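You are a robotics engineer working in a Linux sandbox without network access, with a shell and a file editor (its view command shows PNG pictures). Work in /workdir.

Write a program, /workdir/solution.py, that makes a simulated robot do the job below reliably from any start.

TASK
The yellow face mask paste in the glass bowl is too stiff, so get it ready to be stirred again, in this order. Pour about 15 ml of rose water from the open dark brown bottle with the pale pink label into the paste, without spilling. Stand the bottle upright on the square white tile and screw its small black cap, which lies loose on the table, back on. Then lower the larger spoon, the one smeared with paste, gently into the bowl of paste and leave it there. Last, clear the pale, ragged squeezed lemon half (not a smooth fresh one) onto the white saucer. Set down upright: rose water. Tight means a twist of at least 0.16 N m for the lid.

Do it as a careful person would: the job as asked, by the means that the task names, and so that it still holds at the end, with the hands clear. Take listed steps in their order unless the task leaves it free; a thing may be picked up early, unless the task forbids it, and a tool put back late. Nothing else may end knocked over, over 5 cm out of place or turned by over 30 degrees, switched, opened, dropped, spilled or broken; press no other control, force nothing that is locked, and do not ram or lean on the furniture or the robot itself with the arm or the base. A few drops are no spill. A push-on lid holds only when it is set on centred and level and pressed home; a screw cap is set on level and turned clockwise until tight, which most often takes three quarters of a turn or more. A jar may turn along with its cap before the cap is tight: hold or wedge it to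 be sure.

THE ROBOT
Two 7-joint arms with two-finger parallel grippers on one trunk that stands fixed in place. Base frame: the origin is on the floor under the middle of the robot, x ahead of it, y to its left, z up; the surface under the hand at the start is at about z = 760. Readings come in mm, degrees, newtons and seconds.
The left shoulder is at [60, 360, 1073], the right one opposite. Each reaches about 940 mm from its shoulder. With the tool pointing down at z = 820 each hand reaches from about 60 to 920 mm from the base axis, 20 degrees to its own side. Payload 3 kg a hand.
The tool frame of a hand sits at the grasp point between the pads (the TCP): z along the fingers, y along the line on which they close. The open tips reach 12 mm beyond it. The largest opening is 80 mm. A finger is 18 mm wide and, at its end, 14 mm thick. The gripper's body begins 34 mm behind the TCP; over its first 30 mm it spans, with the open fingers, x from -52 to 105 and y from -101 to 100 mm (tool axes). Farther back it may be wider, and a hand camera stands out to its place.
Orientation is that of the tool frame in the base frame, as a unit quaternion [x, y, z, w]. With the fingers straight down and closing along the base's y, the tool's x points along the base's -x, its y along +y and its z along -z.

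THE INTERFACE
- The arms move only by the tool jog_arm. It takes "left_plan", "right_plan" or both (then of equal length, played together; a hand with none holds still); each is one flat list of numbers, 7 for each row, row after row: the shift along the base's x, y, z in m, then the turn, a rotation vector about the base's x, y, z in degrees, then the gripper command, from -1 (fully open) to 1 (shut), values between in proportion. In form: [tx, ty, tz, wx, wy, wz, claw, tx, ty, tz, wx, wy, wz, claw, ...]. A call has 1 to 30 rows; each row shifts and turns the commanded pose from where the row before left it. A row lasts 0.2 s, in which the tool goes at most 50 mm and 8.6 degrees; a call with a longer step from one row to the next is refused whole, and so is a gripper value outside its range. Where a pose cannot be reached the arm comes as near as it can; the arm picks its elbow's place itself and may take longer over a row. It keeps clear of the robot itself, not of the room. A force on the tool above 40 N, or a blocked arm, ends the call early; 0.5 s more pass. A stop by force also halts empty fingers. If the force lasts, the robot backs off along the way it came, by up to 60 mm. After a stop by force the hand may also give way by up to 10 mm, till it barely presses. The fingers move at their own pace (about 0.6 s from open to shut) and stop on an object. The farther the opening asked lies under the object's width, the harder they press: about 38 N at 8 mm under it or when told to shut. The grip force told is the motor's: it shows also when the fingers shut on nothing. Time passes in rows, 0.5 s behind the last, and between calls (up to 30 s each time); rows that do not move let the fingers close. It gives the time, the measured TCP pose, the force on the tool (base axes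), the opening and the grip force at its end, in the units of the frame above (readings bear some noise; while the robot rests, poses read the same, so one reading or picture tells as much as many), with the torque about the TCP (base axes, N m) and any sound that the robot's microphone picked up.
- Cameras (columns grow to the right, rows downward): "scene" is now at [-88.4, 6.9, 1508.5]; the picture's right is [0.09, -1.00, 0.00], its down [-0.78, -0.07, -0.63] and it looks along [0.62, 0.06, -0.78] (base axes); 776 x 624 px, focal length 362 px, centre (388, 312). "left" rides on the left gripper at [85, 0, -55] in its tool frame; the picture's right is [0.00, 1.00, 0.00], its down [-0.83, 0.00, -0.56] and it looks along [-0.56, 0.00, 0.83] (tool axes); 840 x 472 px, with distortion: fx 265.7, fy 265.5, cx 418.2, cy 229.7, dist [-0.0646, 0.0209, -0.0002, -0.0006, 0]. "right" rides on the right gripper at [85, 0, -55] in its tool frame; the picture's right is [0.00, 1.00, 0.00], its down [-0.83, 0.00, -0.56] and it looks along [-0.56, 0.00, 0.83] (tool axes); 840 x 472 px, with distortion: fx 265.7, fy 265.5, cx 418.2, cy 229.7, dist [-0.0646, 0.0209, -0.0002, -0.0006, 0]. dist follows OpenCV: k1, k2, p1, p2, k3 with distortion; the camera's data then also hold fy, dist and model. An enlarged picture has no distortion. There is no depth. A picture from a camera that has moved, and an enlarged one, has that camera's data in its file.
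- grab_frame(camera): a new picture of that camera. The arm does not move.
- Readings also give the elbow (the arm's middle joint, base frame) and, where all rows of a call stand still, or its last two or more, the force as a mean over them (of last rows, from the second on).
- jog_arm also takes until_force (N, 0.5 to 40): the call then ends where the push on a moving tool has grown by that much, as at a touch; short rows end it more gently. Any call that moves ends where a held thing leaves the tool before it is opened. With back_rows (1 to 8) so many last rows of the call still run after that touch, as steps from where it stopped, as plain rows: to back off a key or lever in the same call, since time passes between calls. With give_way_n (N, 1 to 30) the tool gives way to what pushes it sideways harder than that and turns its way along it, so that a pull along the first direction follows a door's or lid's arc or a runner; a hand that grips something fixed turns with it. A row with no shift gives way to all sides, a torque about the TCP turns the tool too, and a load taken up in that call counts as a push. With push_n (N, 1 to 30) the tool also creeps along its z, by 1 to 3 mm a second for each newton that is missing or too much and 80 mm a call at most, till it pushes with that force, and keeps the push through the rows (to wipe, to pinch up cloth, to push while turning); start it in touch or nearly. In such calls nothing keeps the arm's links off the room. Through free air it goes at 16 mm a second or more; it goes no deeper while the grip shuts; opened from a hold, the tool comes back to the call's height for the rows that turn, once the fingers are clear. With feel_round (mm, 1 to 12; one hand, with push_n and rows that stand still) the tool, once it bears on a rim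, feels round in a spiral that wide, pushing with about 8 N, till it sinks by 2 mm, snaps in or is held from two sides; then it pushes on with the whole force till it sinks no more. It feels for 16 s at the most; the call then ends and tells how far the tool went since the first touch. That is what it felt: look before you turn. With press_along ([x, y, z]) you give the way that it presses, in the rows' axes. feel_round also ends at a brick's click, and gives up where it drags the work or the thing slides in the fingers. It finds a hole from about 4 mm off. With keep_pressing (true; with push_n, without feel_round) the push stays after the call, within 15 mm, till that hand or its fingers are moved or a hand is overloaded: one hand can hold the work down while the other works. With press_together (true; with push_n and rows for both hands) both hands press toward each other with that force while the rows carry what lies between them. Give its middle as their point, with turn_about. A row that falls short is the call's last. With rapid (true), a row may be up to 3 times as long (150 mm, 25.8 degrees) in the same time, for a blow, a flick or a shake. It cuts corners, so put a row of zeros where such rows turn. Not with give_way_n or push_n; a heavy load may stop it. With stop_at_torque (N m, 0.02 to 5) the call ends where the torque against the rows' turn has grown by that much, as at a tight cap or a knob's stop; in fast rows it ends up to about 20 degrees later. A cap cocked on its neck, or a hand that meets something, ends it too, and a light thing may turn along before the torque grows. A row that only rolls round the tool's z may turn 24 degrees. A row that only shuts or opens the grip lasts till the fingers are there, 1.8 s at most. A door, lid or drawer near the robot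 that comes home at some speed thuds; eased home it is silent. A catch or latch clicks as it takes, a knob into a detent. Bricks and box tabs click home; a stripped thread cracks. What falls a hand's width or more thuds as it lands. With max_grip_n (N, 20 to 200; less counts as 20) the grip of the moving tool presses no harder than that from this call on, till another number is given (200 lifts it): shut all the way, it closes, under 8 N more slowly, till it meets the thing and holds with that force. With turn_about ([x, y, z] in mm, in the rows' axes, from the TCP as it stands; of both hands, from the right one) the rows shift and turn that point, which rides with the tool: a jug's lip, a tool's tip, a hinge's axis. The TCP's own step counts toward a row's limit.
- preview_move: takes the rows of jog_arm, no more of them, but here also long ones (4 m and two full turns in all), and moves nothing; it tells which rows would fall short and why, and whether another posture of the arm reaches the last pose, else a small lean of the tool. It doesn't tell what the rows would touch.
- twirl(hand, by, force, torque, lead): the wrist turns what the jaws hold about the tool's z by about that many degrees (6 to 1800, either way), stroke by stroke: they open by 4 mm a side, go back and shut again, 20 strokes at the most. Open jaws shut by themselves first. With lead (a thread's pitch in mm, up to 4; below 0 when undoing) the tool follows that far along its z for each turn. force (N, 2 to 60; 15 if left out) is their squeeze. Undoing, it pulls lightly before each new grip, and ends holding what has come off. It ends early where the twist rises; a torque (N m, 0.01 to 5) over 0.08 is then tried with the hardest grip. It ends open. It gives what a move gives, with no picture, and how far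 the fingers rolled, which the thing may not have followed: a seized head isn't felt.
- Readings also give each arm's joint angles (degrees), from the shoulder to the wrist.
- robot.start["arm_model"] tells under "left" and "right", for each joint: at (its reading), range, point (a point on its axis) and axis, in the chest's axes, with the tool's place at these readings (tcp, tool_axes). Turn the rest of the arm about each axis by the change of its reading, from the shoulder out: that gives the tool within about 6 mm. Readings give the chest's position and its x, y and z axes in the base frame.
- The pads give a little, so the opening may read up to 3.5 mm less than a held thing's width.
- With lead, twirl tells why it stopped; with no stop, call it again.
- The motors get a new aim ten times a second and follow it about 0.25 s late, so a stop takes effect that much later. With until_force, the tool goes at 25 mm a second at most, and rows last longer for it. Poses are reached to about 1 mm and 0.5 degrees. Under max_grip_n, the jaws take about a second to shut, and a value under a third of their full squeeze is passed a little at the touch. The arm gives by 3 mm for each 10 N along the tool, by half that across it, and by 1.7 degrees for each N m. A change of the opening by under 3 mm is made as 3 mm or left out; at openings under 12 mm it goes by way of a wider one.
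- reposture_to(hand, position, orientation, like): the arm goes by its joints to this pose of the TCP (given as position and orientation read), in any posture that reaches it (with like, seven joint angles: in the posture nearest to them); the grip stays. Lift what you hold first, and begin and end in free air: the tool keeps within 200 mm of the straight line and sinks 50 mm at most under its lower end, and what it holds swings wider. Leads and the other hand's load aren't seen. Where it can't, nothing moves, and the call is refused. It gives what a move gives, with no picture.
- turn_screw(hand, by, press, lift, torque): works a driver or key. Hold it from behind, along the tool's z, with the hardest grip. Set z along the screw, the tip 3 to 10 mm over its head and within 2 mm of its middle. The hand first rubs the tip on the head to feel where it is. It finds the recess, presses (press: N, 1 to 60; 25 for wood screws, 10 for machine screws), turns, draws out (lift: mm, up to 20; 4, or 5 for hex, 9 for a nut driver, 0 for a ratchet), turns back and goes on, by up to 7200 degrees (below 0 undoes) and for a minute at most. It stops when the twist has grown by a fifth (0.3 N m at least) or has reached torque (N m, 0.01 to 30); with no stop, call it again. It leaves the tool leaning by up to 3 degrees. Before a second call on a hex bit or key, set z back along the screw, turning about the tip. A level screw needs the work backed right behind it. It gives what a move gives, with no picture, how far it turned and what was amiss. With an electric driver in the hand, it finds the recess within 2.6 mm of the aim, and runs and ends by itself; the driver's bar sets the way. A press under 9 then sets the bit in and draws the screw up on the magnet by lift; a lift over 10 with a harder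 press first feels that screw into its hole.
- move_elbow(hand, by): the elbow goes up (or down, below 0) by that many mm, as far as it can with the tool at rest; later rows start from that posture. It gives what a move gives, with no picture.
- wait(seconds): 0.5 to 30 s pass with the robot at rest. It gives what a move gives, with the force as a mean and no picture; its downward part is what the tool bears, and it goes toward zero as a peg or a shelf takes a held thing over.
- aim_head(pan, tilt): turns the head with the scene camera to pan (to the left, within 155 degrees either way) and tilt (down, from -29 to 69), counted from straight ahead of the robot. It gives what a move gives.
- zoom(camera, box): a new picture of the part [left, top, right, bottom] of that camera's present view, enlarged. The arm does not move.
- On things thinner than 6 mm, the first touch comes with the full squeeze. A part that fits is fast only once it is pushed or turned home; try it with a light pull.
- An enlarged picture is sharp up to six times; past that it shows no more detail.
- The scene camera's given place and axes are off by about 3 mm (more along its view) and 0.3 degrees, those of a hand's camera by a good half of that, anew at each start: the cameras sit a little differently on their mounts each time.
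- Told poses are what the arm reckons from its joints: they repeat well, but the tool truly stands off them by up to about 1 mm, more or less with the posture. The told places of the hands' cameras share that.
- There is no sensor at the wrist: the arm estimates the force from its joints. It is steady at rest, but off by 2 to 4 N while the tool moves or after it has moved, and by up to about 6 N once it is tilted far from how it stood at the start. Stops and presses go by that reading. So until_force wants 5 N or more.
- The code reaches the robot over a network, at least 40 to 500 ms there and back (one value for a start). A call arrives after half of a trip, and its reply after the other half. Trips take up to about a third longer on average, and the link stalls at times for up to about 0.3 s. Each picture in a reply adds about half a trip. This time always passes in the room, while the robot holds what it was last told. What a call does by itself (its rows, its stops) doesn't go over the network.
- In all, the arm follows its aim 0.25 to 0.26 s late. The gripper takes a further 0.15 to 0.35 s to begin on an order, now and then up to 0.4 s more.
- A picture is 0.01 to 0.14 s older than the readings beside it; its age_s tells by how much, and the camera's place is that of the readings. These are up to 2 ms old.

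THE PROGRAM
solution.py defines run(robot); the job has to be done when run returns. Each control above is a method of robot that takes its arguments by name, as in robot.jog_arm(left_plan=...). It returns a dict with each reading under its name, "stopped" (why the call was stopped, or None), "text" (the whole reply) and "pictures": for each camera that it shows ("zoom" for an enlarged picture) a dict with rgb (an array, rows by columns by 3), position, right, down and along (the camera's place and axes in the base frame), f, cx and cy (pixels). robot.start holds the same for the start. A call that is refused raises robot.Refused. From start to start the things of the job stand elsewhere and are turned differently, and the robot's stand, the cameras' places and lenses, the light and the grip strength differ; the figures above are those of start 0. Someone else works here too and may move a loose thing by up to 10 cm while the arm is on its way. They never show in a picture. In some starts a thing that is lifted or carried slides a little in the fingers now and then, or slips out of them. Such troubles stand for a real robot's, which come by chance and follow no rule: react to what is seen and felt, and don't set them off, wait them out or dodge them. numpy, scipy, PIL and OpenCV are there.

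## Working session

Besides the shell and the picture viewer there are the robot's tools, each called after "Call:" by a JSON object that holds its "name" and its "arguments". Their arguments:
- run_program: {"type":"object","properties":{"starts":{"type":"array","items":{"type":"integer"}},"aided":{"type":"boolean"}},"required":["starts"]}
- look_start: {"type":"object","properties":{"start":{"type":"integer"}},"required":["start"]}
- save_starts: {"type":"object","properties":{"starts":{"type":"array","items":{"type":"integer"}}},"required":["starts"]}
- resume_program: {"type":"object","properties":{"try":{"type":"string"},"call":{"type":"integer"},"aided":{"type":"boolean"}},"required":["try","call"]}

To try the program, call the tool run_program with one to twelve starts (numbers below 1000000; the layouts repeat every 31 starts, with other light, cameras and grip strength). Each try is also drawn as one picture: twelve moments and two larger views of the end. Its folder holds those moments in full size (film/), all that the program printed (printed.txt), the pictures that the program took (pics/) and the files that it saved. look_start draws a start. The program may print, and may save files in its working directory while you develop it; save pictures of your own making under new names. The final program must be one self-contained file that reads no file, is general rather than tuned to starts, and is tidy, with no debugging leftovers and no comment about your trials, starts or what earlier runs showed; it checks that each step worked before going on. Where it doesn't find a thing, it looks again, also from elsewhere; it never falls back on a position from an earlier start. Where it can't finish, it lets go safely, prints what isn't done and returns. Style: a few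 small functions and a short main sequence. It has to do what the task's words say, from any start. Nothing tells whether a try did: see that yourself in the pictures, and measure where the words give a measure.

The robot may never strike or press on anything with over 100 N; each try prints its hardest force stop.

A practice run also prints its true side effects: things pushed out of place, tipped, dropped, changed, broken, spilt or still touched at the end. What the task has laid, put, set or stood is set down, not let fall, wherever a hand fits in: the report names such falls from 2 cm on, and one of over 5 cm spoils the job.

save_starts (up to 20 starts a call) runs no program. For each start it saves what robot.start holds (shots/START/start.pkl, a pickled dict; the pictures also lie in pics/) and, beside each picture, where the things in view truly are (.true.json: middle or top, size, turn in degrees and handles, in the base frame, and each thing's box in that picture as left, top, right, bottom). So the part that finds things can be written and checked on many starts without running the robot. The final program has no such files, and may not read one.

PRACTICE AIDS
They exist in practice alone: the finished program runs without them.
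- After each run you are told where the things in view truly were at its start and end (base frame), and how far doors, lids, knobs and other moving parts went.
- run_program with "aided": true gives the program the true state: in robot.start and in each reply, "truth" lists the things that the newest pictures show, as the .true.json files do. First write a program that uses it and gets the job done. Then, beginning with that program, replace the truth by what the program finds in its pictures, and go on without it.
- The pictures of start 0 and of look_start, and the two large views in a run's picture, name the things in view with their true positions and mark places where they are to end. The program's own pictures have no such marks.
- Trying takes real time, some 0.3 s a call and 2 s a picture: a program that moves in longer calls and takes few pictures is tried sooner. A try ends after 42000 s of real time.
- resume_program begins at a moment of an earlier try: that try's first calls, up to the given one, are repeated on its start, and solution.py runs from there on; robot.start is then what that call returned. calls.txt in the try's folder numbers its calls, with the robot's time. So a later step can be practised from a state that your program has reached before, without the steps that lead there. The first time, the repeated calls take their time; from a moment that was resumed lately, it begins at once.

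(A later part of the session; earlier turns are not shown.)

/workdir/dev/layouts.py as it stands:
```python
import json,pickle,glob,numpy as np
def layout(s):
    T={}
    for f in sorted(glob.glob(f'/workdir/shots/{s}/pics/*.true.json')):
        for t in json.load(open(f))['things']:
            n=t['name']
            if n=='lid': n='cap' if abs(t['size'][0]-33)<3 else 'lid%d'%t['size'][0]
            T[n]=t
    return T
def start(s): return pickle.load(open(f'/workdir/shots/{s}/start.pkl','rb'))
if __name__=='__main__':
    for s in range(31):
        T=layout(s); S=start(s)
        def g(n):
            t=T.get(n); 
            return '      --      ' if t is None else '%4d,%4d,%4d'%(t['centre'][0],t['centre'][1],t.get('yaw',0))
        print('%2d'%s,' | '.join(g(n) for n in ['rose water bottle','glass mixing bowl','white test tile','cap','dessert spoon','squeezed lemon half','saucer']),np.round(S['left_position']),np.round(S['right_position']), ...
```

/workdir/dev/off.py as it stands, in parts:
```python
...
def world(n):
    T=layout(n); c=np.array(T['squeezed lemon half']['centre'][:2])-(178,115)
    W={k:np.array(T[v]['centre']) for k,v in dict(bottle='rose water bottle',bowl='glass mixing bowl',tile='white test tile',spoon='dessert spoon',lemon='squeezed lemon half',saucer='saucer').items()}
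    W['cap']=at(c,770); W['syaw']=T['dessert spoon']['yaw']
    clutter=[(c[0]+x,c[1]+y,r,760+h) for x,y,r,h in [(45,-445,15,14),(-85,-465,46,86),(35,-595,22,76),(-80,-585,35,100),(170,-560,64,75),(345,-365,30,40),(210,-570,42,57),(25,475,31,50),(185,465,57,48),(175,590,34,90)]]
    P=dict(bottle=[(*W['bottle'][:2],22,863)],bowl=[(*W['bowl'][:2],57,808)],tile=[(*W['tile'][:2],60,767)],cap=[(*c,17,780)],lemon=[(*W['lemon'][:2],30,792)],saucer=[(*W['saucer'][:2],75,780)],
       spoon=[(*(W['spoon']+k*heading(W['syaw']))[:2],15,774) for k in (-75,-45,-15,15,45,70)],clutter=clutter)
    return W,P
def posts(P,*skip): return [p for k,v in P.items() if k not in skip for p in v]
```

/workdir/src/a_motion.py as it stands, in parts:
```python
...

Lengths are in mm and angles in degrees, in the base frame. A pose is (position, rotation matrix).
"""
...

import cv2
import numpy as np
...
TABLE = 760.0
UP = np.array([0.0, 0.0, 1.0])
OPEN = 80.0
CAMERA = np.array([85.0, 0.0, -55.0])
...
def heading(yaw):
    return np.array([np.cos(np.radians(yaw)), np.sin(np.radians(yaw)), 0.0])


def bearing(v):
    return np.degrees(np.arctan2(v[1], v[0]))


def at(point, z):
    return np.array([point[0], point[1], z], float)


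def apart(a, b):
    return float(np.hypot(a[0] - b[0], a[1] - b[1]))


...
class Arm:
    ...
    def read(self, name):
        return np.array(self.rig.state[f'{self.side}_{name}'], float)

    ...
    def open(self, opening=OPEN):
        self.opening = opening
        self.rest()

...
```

View /workdir/m1.png

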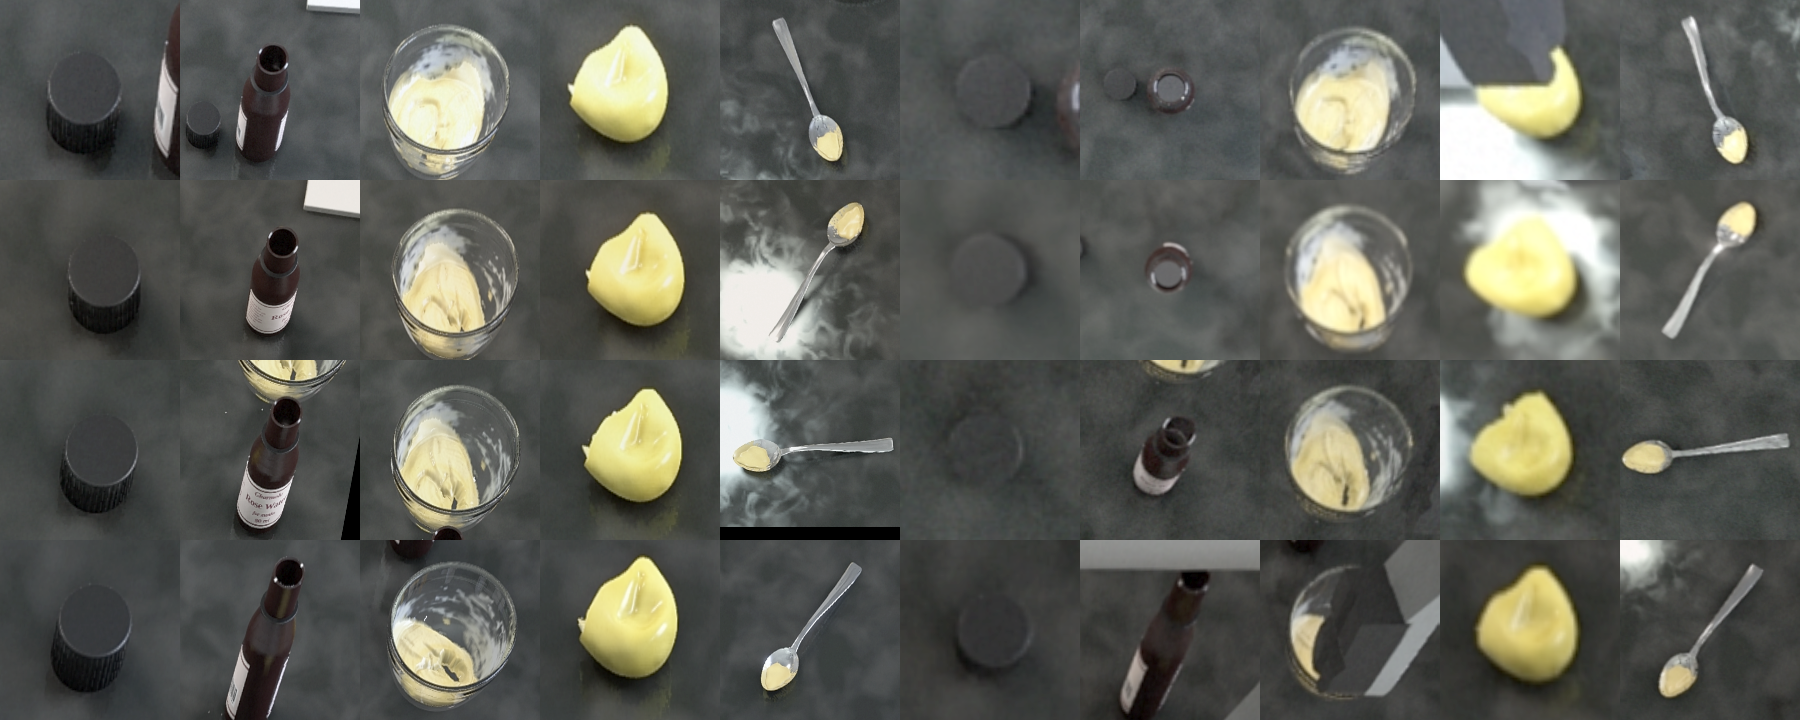

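```bash
cd /workdir; cat > src/b_vision.py <<'E'


# ---------------------------------------------------------------- seeing

def project(picture, points):
    """Pixel columns and rows of points; far outside the picture for what lies behind the camera."""
    ray = np.asarray(points) - picture['position']
    depth = np.maximum(ray @ picture['along'], 1e-3)
    x, y = np.clip(ray @ picture['right'] / depth, -3, 3), np.clip(ray @ picture['down'] / depth, -3, 3)
    if picture.get('dist') is not None:
        k1, k2, p1, p2, k3 = picture['dist']
        r = x * x + y * y
        gain = 1 + k1 * r + k2 * r ** 2 + k3 * r ** 3
        x, y = x * gain + 2 * p1 * x * y + p2 * (r + 2 * x * x), y * gain + p1 * (r + 2 * y * y) + 2 * p2 * x * y
    return np.stack([picture['cx'] + picture['f'] * x, picture['cy'] + picture.get('fy', picture['f']) * y], -1)


def colours(picture, points, grain):
    """The colours seen at a table of points, smoothed to their spacing; zero outside the picture."""
    pixel = np.linalg.norm(points.mean((0, 1)) - picture['position']) / picture['f']
    image = cv2.GaussianBlur(picture['rgb'].astype(np.float32), (0, 0), max(0.5, 0.4 * grain / pixel))
    return cv2.remap(image, project(picture, points).astype(np.float32), None, cv2.INTER_LINEAR)


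class Map:
    """A picture laid onto level planes round a spot, so that things show in their true shape."""

    def __init__(self, picture, centre, reach, grain):
        steps = np.arange(-int(reach / grain), int(reach / grain) + 1) * grain
        self.picture, self.grain = picture, grain
        self.spots = centre[0] + 1j * centre[1] + steps[:, None] + 1j * steps

    def layer(self, z):
        return colours(self.picture, np.dstack([self.spots.real, self.spots.imag, np.full(self.spots.shape, z)]), self.grain)

    def share(self, mask, outer, inner=0):
        """How much of a disc or ring round each spot the mask covers."""
        steps = np.arange(-int(outer / self.grain), int(outer / self.grain) + 1) * self.grain
        radius = np.hypot(steps[:, None], steps)
        ring = ((radius >= inner) & (radius <= outer)).astype(np.float32)
        return cv2.filter2D(mask.astype(np.float32), -1, ring / ring.sum())

    def edges(self, z):
        """Edge directions as doubled angles, near length 1 where an edge stands out of the grain."""
        shade = self.layer(z).mean(2)
        inside = ndimage.binary_erosion(shade > 0, iterations=4)
        along_x, along_y = np.gradient(ndimage.gaussian_filter(np.log(shade + 8), 0.8))
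        slope = (along_x + 1j * along_y) * inside
        floor = 2 * np.median(np.abs(slope[inside])) + 1e-4 if inside.any() else 1
        return ndimage.gaussian_filter(slope ** 2 / (np.abs(slope) ** 2 + floor ** 2), 0.7)

    def match(self, edges, outline):
        """For each spot, how well a closed outline laid there runs along the edges."""
        normals = (np.roll(outline, 1) - np.roll(outline, -1)) * 1j
        cells, half = outline / self.grain, int(np.abs(outline).max() / self.grain) + 1
        kernel = np.zeros((2 * half + 1,) * 2, complex)
        np.add.at(kernel, (np.rint(cells.real).astype(int) + half, np.rint(cells.imag).astype(int) + half), normals ** 2 / np.abs(normals))
        kernel /= np.abs(normals).sum()
        return sum(cv2.filter2D(part(edges).astype(np.float32), -1, part(kernel), borderType=cv2.BORDER_CONSTANT)
                   for part in (np.real, np.imag))


def yellow(rgb, least_blue=0.0):
    red, green, blue = np.moveaxis(rgb, -1, 0)
    return (red > 90) & (green > 0.78 * red) & (green < 1.12 * red) & (blue < 0.77 * green) & (blue > least_blue * red)


def white(rgb):
    return (rgb.min(-1) > 115) & (rgb.min(-1) > 0.8 * rgb.max(-1))


def darker(rgb, ratio):
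    """Where it is darker than that share of the stone's usual shade."""
    shade = rgb.mean(-1)
    return (shade > 0) & (shade < ratio * np.median(shade[(shade > 0) & (shade < 110)]))


def ramp(value, low, high):
    return np.clip((value - low) / (high - low), 0, 1)


def bottle_cue(view):
    neck = np.mean([view.share(darker(view.layer(TABLE + z), 0.75), 9) for z in (72, 82, 92, 100)], 0)
    return ramp(neck, 0.3, 0.8) * ramp(view.share(view.layer(TABLE + 35).min(-1) > 80, 24), 0, 0.08)


def cap_cue(view):
    top = view.layer(TABLE + 20)
    return ramp(view.share(darker(top, 1.15) & ~darker(top, 0.4), 14), 0.6, 0.95)


def bowl_cue(view):
    return ramp(view.share(yellow(view.layer(TABLE + 15), 0.35), 30), 0.05, 0.25)


def tile_cue(view):
    return ramp(view.share(white(view.layer(TABLE + 7)), 46), 0.2, 0.6)


def saucer_cue(view):
    return ramp(view.share(white(view.layer(TABLE + 15)), 68), 0.2, 0.6)


def spoon_cue(view):
    paste = yellow(view.layer(TABLE + 7), 0.35)
    return ramp(view.share(paste, 16), 0.1, 0.3) * ramp(view.share(paste, 40, 30), 0.3, 0.1)


def lemon_cue(view):
    layer = view.layer(TABLE + 16)
    peel = yellow(layer, 0.32)
    return ramp(view.share(peel, 20), 0.6, 0.9) * ramp(view.share(yellow(layer), 27), 0, 1) * ramp(view.share(peel, 44, 36), 0.4, 0.1)


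def polygon(*corners):
    return np.concatenate([np.linspace(a, b, int(abs(b - a)) + 1, endpoint=False) for a, b in zip(corners, corners[1:] + corners[:1])])


CIRCLE = np.exp(2j * np.pi * np.arange(360) / 360)
SPOON_HEAD = 27 * CIRCLE.real + 17j * CIRCLE.imag * (1 - 0.12 * CIRCLE.real)
Kind = namedtuple('Kind', 'radius height level outline symmetry cue grain')
THINGS = {
    'bottle': Kind(22, 103, 103, 13 * CIRCLE, 0, bottle_cue, 1.5),
    'cap': Kind(17, 20, 20, 16.2 * CIRCLE, 0, cap_cue, 1.2),
    'bowl': Kind(57, 48, 47, 55.5 * CIRCLE, 0, bowl_cue, 2),
    'tile': Kind(62, 7, 6, polygon(50 + 50j, -50 + 50j, -50 - 50j, 50 - 50j), 90, tile_cue, 3),
    'saucer': Kind(75, 20, 18, 74 * CIRCLE, 0, saucer_cue, 3),
    'spoon': Kind(18, 14, 9, polygon(*SPOON_HEAD[190::10], *SPOON_HEAD[:171:10], -60 + 3j, -148 + 6.5j, -148 - 6.5j, -60 - 3j), 360, spoon_cue, 3),
    'lemon': Kind(30, 32, 16, None, 0, lemon_cue, 2),
}
Sight = namedtuple('Sight', 'place yaw score')


def search(picture, kind, centre, reach, grain, yaws, taken):
    """The best place and turn for a kind of thing within reach of centre, outside the taken posts."""
    view = Map(picture, centre, reach + (50 if kind.outline is None else np.abs(kind.outline).max() + 25), grain)
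    cue = kind.cue(view) * (np.abs(view.spots - complex(*centre[:2])) <= reach)
    for x, y, radius, _ in taken:
        cue *= np.abs(view.spots - complex(x, y)) > radius
    edges, best = view.edges(TABLE + kind.level), Sight(centre, 0, -1)
    for yaw in yaws:
        score = cue if kind.outline is None else cue * view.match(edges, kind.outline * np.exp(1j * np.radians(yaw)))
        if score.max() > best.score:
            peak = view.spots.flat[score.argmax()]
            weight = np.maximum(score - 0.85 * score.max() + 1e-9, 0) * (np.abs(view.spots - peak) < 4 * grain)
            spot = (view.spots * weight).sum() / weight.sum()
            best = Sight(np.array([spot.real, spot.imag, TABLE]), yaw, float(score.max()))
    return best


def detect(picture, name, centre, reach, taken=()):
    """Searches coarsely, then finely round the best find."""
    kind = THINGS[name]
    rough = search(picture, kind, centre, reach, kind.grain, np.arange(0, kind.symmetry + 1, 4), taken)
    yaws = rough.yaw + np.arange(-3, 4) if kind.symmetry else [0]
    return search(picture, kind, rough.place, 4 * kind.grain, kind.grain / 2, yaws, taken)
E
sed -i 's/^import cv2$/from collections import namedtuple\n\nimport cv2/' src/a_motion.py
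cat > dev/v1.py <<'E'
exec(open('/workdir/dev/off.py').read()); exec(open('/workdir/src/b_vision.py').read())
import pickle,warnings
def load(s,n): return pickle.load(open(f'/workdir/runs/020_start{s}/{n}.pkl','rb'))['pic']
names=sys.argv[2:] or list(THINGS)
for name in names:
    t=time.time(); out=[]
    for s in range(31,43):
        W,P=world(s-31); true=W[name]+(61*heading(W['syaw']) if name=='spoon' else 0)
        pic=load(s,sys.argv[1]); taken=[(*W['bowl'][:2],70,0)] if name=='lemon' else []
        r=detect(pic,name,np.array([640,0,760.]),520,taken)
        r2=detect(pic,name,np.array([640,0,760.]),520,taken+[(*true[:2],35,0)])
        e=apart(r.place,true)
        out.append('%3.0f %.2f/%.2f'%(e,r.score,r2.score)+('%+3.0f'%((r.yaw-W['syaw']+180)%360-180) if name=='spoon' else ''))
    print('%-6s'%name,'|'.join(out),'%.1fs'%((time.time()-t)/24))
E
python3 dev/v1.py all
```

```text
bottle   1 0.67/0.15|  3 0.51/0.21| 15 0.25/0.10|  7 0.72/0.23| 15 0.44/0.13|  3 0.65/-0.00| 17 0.49/0.14|  5 0.66/0.25|  1 0.81/0.26| 12 0.77/0.24| 19 0.57/0.09|  4 0.67/0.26 0.5s
cap      3 0.61/0.25|  5 0.61/0.27|  6 0.55/0.27|  5 0.56/0.23|  7 0.60/0.37|  2 0.56/0.31|  5 0.66/0.28|  5 0.66/0.29|  2 0.53/0.31| 10 0.56/0.20|  5 0.72/0.00|  1 0.51/0.24 0.3s
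bowl     6 0.72/0.21|  4 0.79/0.34| 12 0.76/0.18|  5 0.74/0.19| 12 0.76/0.48|  1 0.79/0.20|  8 0.72/0.17|  9 0.70/0.23|  5 0.73/0.15| 18 0.65/0.19|  8 0.86/0.19|  7 0.71/0.17 0.1s
tile     4 0.94/0.20|  4 0.95/0.23|  8 0.94/0.21|  7 0.95/0.21|  9 0.95/0.32|  1 0.96/0.24|  6 0.96/0.20|  6 0.95/0.35|  2 0.95/0.23| 11 0.95/0.22|  6 0.96/0.37|  3 0.95/0.25 0.4s
saucer   5 0.95/0.23|  6 0.96/0.37|  8 0.93/0.15|  6 0.98/0.37| 11 0.95/0.24|  4 0.97/0.37|  4 0.94/0.13|  8 0.94/0.23|  3 0.96/0.17| 15 0.87/0.23|  6 0.93/0.30|  1 0.93/0.15 0.1s
spoon    5 0.83/0.20 +0|  6 0.75/0.30 -1|  8 0.85/0.25 +3|  5 0.68/0.24 +3|  9 0.78/0.19 +1|  2 0.71/0.19 -2|  3 0.63/0.17 -2|  7 0.73/0.24 -1|  2 0.85/0.22 +0| 11 0.84/0.19 +1|  5 0.78/0.22 -1|  0 0.68/0.17 -1 1.3s
lemon    6 0.98/0.02|  5 0.97/0.09|  8 0.97/0.23|  5 0.98/0.39| 11 0.96/0.14|  1 0.97/0.08|  4 0.96/0.11| 10 0.97/0.03|  3 0.95/0.00| 15 1.00/0.18|  9 0.96/0.00|  3 0.98/0.02 0.1s
```

```bash
cd /workdir; cat >> src/b_vision.py <<'E'


def fit_rings(picture, centre, radii, reach):
    """The middle in space of level, concentric rings near centre; their apparent size tells their height."""
    view = Map(picture, centre, reach + 1.3 * radii[-1], 0.15)
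    edges, near, finds = view.edges(centre[2]), np.abs(view.spots - complex(*centre[:2])) < reach, []
    for scale in np.arange(0.8, 1.25, 0.01):
        score = near * np.mean([view.match(edges, scale * radius * CIRCLE) for radius in radii], 0)
        weight = np.maximum(score - 0.9 * score.max(), 0) + 1e-12
        finds.append((score.max(), scale, (view.spots * weight).sum() / weight.sum()))
    score, scale, spot = np.array(finds).T
    weight = np.maximum(score.real - 0.85 * score.real.max(), 0) + 1e-12
    spot, scale = np.average(spot, weights=weight), np.average(scale.real, weights=weight)
    seen = np.array([spot.real, spot.imag, centre[2]])
    return picture['position'] + (seen - picture['position']) / scale, score.real.max()


def liquid_depth(picture, mouth):
    """How far under the mouth the grey water meets the dark far wall, or None."""
    depths = np.arange(30, 85, 0.1)
    rays = np.array([heading(bearing(mouth - picture['position']) + a) for a in np.linspace(-20, 20, 21)])
    wall = colours(picture, mouth + BORE * rays[:, None] - depths[:, None] * UP, 0.1).mean(2)
    shade = np.median(wall, 0)
    water = np.median(shade[-40:])
    dry = np.flatnonzero(np.abs(shade - water) > 0.25 * water)
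    if not len(dry) or water < 30:
        return None
    edge = slice(max(dry[-1] - 12, 0), dry[-1] + 12)
    slope = np.gradient(shade)[edge] ** 4
    return float(np.average(depths[edge], weights=slope))
E
sed -i 's/^OPEN = 80.0$/OPEN = 80.0\nBORE = 19.25/' src/a_motion.py
cat > dev/v2.py <<'E'
exec(open('/workdir/dev/off.py').read()); exec(open('/workdir/src/b_vision.py').read())
import pickle
for f in ['006_start2/l0','006_start2/l1','006_start2/l2','005_start2/heldz']:
    d=pickle.load(open(f'runs/{f}.pkl','rb')); pic=d['pic']; p=np.array(d['state']['right_position'])
    t=time.time(); m,s=fit_rings(pic,p+53*UP,(11.6,13.5),5); print(f,np.round(m-p,2),round(s,2),liquid_depth(pic,m),round(time.time()-t,1))
    rr=np.arange(10,15,0.05); im=colours(pic,m+rr[None,:,None]*np.array([heading(a) for a in range(0,360,5)])[:,None],0.05).mean(2)
    g=np.abs(np.gradient(np.log(im+8),axis=1)).mean(0); print('   ',[(round(rr[i],2),int(1000*g[i])) for i in range(1,len(rr)-1) if g[i]>g[i-1] and g[i]>g[i+1] and g[i]>0.01])
    dep=np.arange(25,60,1.0); print('   ',colours(pic,(m+BORE*heading(bearing(m-pic['position']))-dep[:,None]*UP)[None],0.1).mean(2)[0].astype(int))
for f,c,r in [('014_start2/cap_heldz',(389,-90,841),'left'),('014_start2/hover',(514,-105,895),'right'),('014_start2/seton',(512,-104,877),'right'),('015_start2/end_l',(512,-104,874),'left'),('015_start2/end_r',(512,-104,874),'right')]:
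    d=pickle.load(open(f'runs/{f}.pkl','rb')); m,s=fit_rings(d['pic'],np.array(c,float),(16.2,),5); print(f,m,s)
for name in ('bottle','cap'):
  out=[]
  for s in range(31,43):
    W,P=world(s-31)
    rs=[detect(pickle.load(open(f'runs/020_start{s}/z{k}.pkl','rb'))['pic'],name,np.array([640,0,760.]),520) for k in range(6)]
    out.append('%.2f/%.2f'%(max([r.score for r in rs if apart(r.place,W[name])<25]+[0]),max([r.score for r in rs if apart(r.place,W[name])>25]+[0])))
  print(name,out)
E
python3 dev/v2.py 2>&1 | grep -v Warn
```

```text
006_start2/l0 [ 0.1 -0.7 54. ] 0.77 47.0989614735556 0.7
    [(np.float64(10.15), 19), (np.float64(10.4), 14), (np.float64(10.7), 19), (np.float64(11.2), 31), (np.float64(11.5), 236), (np.float64(12.45), 49), (np.float64(13.0), 42), (np.float64(13.55), 128), (np.float64(13.9), 17), (np.float64(14.15), 13), (np.float64(14.4), 15), (np.float64(14.6), 19), (np.float64(14.75), 22)]
    [ 2  2  3  5  6  9 11 13 15 15 14 15 10  7  1  1  0  1  1  1  0  1 20 61 61 62 59 61 60 61 60 59 60 59 59]
006_start2/l1 [-0.8 -0.4 53.5] 0.79 46.03558800300303 0.7
    [(np.float64(10.2), 23), (np.float64(10.45), 10), (np.float64(10.75), 26), (np.float64(11.2), 30), (np.float64(11.5), 244), (np.float64(12.45), 50), (np.float64(13.1), 25), (np.float64(13.6), 145), (np.float64(14.2), 22), (np.float64(14.4), 24), (np.float64(14.65), 21), (np.float64(14.8), 23)]
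    [ 3  1  1  2  1  1  1  0  1  2  0  1  2  1  0  1  0  1  0  0  1 30 59 59 55 56 55 55 55 54 55 55 54 53 53]
006_start2/l2 [-0.2 -0.6 53.6] 0.67 58.78070095953333 0.7
    [(np.float64(10.4), 51), (np.float64(10.65), 66), (np.float64(11.1), 52), (np.float64(11.2), 56), (np.float64(11.5), 169), (np.float64(12.45), 56), (np.float64(12.8), 18), (np.float64(13.1), 29), (np.float64(13.4), 16), (np.float64(13.6), 153), (np.float64(14.0), 31), (np.float64(14.4), 25), (np.float64(14.9), 30)]
    [ 5  4  4  4  4  3  4  4  4  4  4  4  4 18 11 10  5  4  5  4  5  5  5  5  6  6  6  5  6  6  6  5  5  7 47]
005_start2/heldz [-0.3 -0.5 54.1] 0.72 47.006081222616096 0.7
    [(np.float64(10.2), 16), (np.float64(10.4), 12), (np.float64(10.75), 17), (np.float64(10.9), 17), (np.float64(11.45), 176), (np.float64(12.45), 41), (np.float64(12.95), 33), (np.float64(13.55), 85), (np.float64(14.2), 10), (np.float64(14.4), 13), (np.float64(14.75), 19)]
    [ 5  4  5  7  9 13 17 18 20 20 19 19 19 11  2  1  1  1  1  0  0  3 41 80 79 77 75 75 74 73 74 73 73 73 73]
014_start2/cap_heldz [389.4 -89.1 838.3] 0.7805030345916748
014_start2/hover [ 513.4 -105.9  895.3] 0.8401408791542053
014_start2/seton [ 512.1 -105.2  876. ] 0.810555100440979
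015_start2/end_l [ 512.7 -103.8  872.8] 0.7639471292495728
015_start2/end_r [ 512.  -105.2  873.8] 0.8064005374908447
bottle ['0.77/0.27', '0.00/0.44', '0.28/0.29', '0.77/0.26', '0.24/0.21', '0.44/0.27', '0.37/0.04', '0.77/0.24', '0.83/0.30', '0.82/0.31', '0.68/0.29', '0.70/0.25']
cap ['0.68/0.30', '0.61/0.31', '0.60/0.27', '0.61/0.33', '0.68/0.36', '0.64/0.38', '0.63/0.33', '0.73/0.31', '0.62/0.33', '0.62/0.32', '0.75/0.34', '0.57/0.25']
```

```bash
cd /workdir && ls . src dev runs | head -120 && cat src/a_motion.py
```

```text
.:
dev
m1.png
m2.png
m3.png
pics
runs
shots
solution.py
src
start0

dev:
base.py
c1.py
e1.py
e10.py
e2.py
e3.py
e4.py
e5.py
e6.py
e7.py
e8.py
e9.py
g1.py
g2.py
k1.py
layouts.py
mont.py
off.py
p1.py
p2.py
p3.py
v1.py
v2.py
x1.py
x2.py
x3.py
x4.py
x5.py
xrig.py

runs:
003_start2
004_start2
005_start2
006_start2
007_start2
008_start2
009_start2
010_start2
011_start2
012_start2
013_start2
014_start2
015_start2
016_start2
017_start2
018_start2
019_start2
020_start31
020_start32
020_start33
020_start34
020_start35
020_start36
020_start37
020_start38
020_start39
020_start40
020_start41
020_start42

src:
a_motion.py
b_vision.py
"""Pours rose water into the paste, caps the bottle on the tile, lays the spoon in the bowl and clears the lemon.

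Lengths are in mm and angles in degrees, in the base frame. A pose is (position, rotation matrix).
"""
from collections import namedtuple

import cv2
import numpy as np
from scipy import ndimage, optimize
from scipy.spatial.transform import Rotation

TABLE = 760.0
UP = np.array([0.0, 0.0, 1.0])
OPEN = 80.0
BORE = 19.25
CAMERA = np.array([85.0, 0.0, -55.0])


class Trouble(Exception):
    """A step cannot be finished."""


# ---------------------------------------------------------------- geometry

def unit(v):
    return v / np.linalg.norm(v)


def heading(yaw):
    return np.array([np.cos(np.radians(yaw)), np.sin(np.radians(yaw)), 0.0])


def bearing(v):
    return np.degrees(np.arctan2(v[1], v[0]))


def at(point, z):
    return np.array([point[0], point[1], z], float)


def apart(a, b):
    return float(np.hypot(a[0] - b[0], a[1] - b[1]))


def spin(axis, angle):
    return Rotation.from_rotvec(np.asarray(axis) * angle, degrees=True).as_matrix()


def tip(yaw, angle):
    """The turn that leans an upright thing toward yaw."""
    return spin(heading(yaw + 90), angle)


def aim(yaw, pitch):
    """Fingers toward yaw and pitched down, jaws level, the camera on the upper side."""
    return tip(yaw, pitch) @ np.column_stack([UP, heading(yaw - 90), heading(yaw)])


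def shifted(pose, shift):
    return pose[0] + shift, pose[1]


def backed(pose, distance):
    return shifted(pose, -distance * pose[1][:, 2])


def turned(pose, rotation, pivot):
    return pivot + rotation @ (pose[0] - pivot), rotation @ pose[1]


def balls(radius, *corners, step=20):
    """Spheres (x, y, z, radius) along the line between two corners."""
    a, b = np.array(corners[0], float), np.array(corners[-1], float)
    return [(*p, radius) for p in np.linspace(a, b, int(np.linalg.norm(b - a) / step) + 1)]


HAND = np.array(balls(19, (0, -84, -52), (0, 84, -52), step=14) + balls(25, (0, -76, -80), (0, 76, -80))
                + balls(22, (-36, 0, -64)) + balls(22, (93, 0, -66)) + balls(14, (35, 0, -92), (60, 0, -84))
                + balls(22, (0, -70, -125), (0, 70, -125), step=35) + balls(47, (0, 0, -140), (0, 0, -230), step=45))


def fingers(opening):
    return np.array([(0, s * (opening / 2 + y), z, r) for s in (1, -1) for y, z, r in ((7, 2, 10), (9, -11, 11), (14, -24, 13))])


# ---------------------------------------------------------------- arms

class Arm:
    """Moves one arm, and foresees with its joint model where the links would go."""

    def __init__(self, rig, side):
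        start = rig.robot.start
        model, chest, axes = start['arm_model'][side], np.array(start['chest position']), np.array(start['chest axes'])
        self.rig, self.side, self.opening = rig, side, OPEN
        self.zero, self.limits = np.radians(model['at']), np.radians(model['range'])
        self.points, self.axes = np.array(model['point']) @ axes + chest, np.array(model['axis']) @ axes
        self.axes /= np.linalg.norm(self.axes, axis=1, keepdims=True)
        self.tool = np.array(model['tcp']) @ axes + chest, (np.array(model['tool_axes']) @ axes).T
        self.sign = 1 if side == 'left' else -1
        self.home = np.array([400.0, 440.0 * self.sign, 1120.0]), aim(180 - 25 * self.sign, 90)

    def read(self, name):
        return np.array(self.rig.state[f'{self.side}_{name}'], float)

    @property
    def pose(self):
        return self.read('position'), Rotation.from_quat(self.read('orientation')).as_matrix()

    @property
    def joints(self):
        return np.radians(self.read('joint angles'))

    def play(self, rows, **options):
        """Plays rows of shift and turn; tells whether they ran to the end."""
        claw = 1 - 2 * self.opening / OPEN
        plan = [float(v) for shift, turn in rows for v in (*shift / 1000, *turn, claw)]
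        for i in range(0, len(plan), 210):
            if self.rig.call('jog_arm', **{self.side + '_plan': plan[i:i + 210]}, **options)['stopped']:
                return False
        return True

    def move(self, *route, speed=40, swing=8, **options):
        """Goes straight from pose to pose, by at most speed mm and swing degrees a row."""
        rows, last = [], self.pose
        for pose in route:
            shift, turn = pose[0] - last[0], Rotation.from_matrix(pose[1] @ last[1].T).as_rotvec(degrees=True)
            count = int(max(np.linalg.norm(shift) / speed, np.linalg.norm(turn) / swing)) + 1
            rows += [(shift / count, turn / count)] * count
            last = pose
        return self.play(rows, **options)

    def rest(self, rows=1, **options):
        return self.play([(0 * UP, 0 * UP)] * rows, **options)

    def open(self, opening=OPEN):
        self.opening = opening
        self.rest()

    def shut(self, force):
        """Closes the jaws with that force and tells their width."""
        self.opening = 0.0
        self.rest(max_grip_n=force)
        return self.width

    @property
    def width(self):
        return float(self.read('width'))

    def winding(self, pose):
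        """The hand's turn about the vertical, counted on the side that the wrist can turn to."""
        m = pose[1] @ aim(0, 90).T
        middle = bearing(pose[0] - self.points[0]) + 180 - 33 * self.sign
        return middle + (bearing([m[0, 0] + m[1, 1], m[1, 0] - m[0, 1]]) - middle + 180) % 360 - 180

    def transit(self, a, b):
        """Poses from a to b that turn the long way round where the wrist needs it."""
        turn = self.winding(b) - self.winding(a)
        lean = Rotation.from_matrix(spin(UP, -turn) @ b[1] @ a[1].T).as_rotvec(degrees=True)
        return [(a[0] + (b[0] - a[0]) * k, spin(UP, turn * k) @ spin(lean, k) @ a[1]) for k in (1 / 3, 2 / 3, 1)]

    def forward(self, q):
        """Tool position, tool axes, joint points and joint axes for each row of joint angles."""
        turns = Rotation.from_rotvec(((q - self.zero)[..., None] * self.axes).reshape(-1, 3)).as_matrix().reshape(-1, 7, 3, 3)
        rot, shift, points, axes = np.tile(np.eye(3), (len(q), 1, 1)), np.zeros((len(q), 3)), [], []
        for i in range(7):
            points.append(rot @ self.points[i] + shift)
            axes.append(rot @ self.axes[i])
            rot = rot @ turns[:, i]
            shift = points[-1] - rot @ self.points[i]
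        return rot @ self.tool[0] + shift, rot @ self.tool[1], np.stack(points, 1), np.stack(axes, 1)

    def solve(self, q, position, rotation):
        """Least-motion joint angles for nearby poses, and by how far each is missed."""
        for _ in range(4):
            p, r, points, axes = self.forward(q)
            error = np.hstack([(position - p) / 300, Rotation.from_matrix(rotation @ r.mT).as_rotvec()])
            jacobian = np.concatenate([np.cross(axes, p[:, None] - points) / 300, axes], 2)
            step = (jacobian @ np.linalg.solve(jacobian.mT @ jacobian + 1e-3 * np.eye(6), error[..., None]))[..., 0]
            q = np.clip(q + np.clip(step, -0.4, 0.4), *self.limits.T)
        return q, 300 * np.linalg.norm(error, axis=1)

    def body(self, q, opening):
        """Spheres that cover fingers, hand, wrist and forearm, for each row of joint angles."""
        p, r, points, _ = self.forward(q)
        parts = np.vstack([fingers(opening), HAND])
        forearm = [points[:, 4] + (points[:, 3] - points[:, 4]) * k for k in np.linspace(0, 1, 7)]
        centres = np.concatenate([p[:, None] + parts[:, :3] @ r.mT, np.stack(forearm, 1)], 1)
        return centres, np.r_[parts[:, 3], np.full(7, 62.0)]

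    def foresee(self, routes, posts, opening, alone=False):
        """Rates routes of equally many poses: 1 with ample margin to joint limits, table and posts, below 0 if blocked."""
        q = np.tile(self.joints, (len(routes), 1))
        p, r = self.forward(q)[:2]
        other = self.rig.left if self is self.rig.right else self.rig.right
        others, their_radii = other.body(other.joints[None], other.width)
        rating = np.ones(len(routes))
        for poses in zip(*routes):
            shift = np.array([pose[0] for pose in poses]) - p
            turn = Rotation.from_matrix(np.array([pose[1] for pose in poses]) @ r.mT).as_rotvec()
            count = int(max(np.linalg.norm(shift, axis=1).max() / 40, np.linalg.norm(turn, axis=1).max() / 0.2)) + 1
            for _ in range(count):
                p, r = p + shift / count, Rotation.from_rotvec(turn / count).as_matrix() @ r
                q, miss = self.solve(q, p, r)
                centres, radii = self.body(q, opening)
                free = np.minimum(q - self.limits[:, 0], self.limits[:, 1] - q).min(1)
                gaps = np.linalg.norm(centres[:, :, None] - others, axis=3) - their_radii - radii[:, None]
                rating = np.min([rating, np.degrees(np.minimum(free, q[:, 3] - 0.5)) / 20, 1.5 - miss / 2,
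                                 room(centres, radii, posts) / 20, gaps.min((1, 2)) / 10 + 100 * alone], 0)
        return rating, q

    def choose(self, options, posts, opening):
        """Of (cost, route, ...) options, the one whose rating less its cost is best."""
        rating, _ = self.foresee([option[1] for option in options], posts, opening)
        best = int(np.argmax(np.where(rating > 0, rating - [option[0] for option in options], rating - 10)))
        return options[best], rating[best]


def room(centres, radii, posts):
    """The least gap of each set of spheres to the table (fingers apart) and to posts (x, y, radius, top)."""
    gap = (centres[:, 6:, 2] - radii[6:]).min(1) - TABLE
    if len(posts):
        x, y, radius, top = np.array(posts, float).T
        beside = np.hypot(centres[..., :1] - x, centres[..., 1:2] - y) - radius
        above = centres[..., 2:] - top
        distance = np.hypot(np.maximum(beside, 0), np.maximum(above, 0)) + np.minimum(np.maximum(beside, above), 0)
        gap = np.minimum(gap, (distance.min(2) - radii).min(1))
    return gap
```

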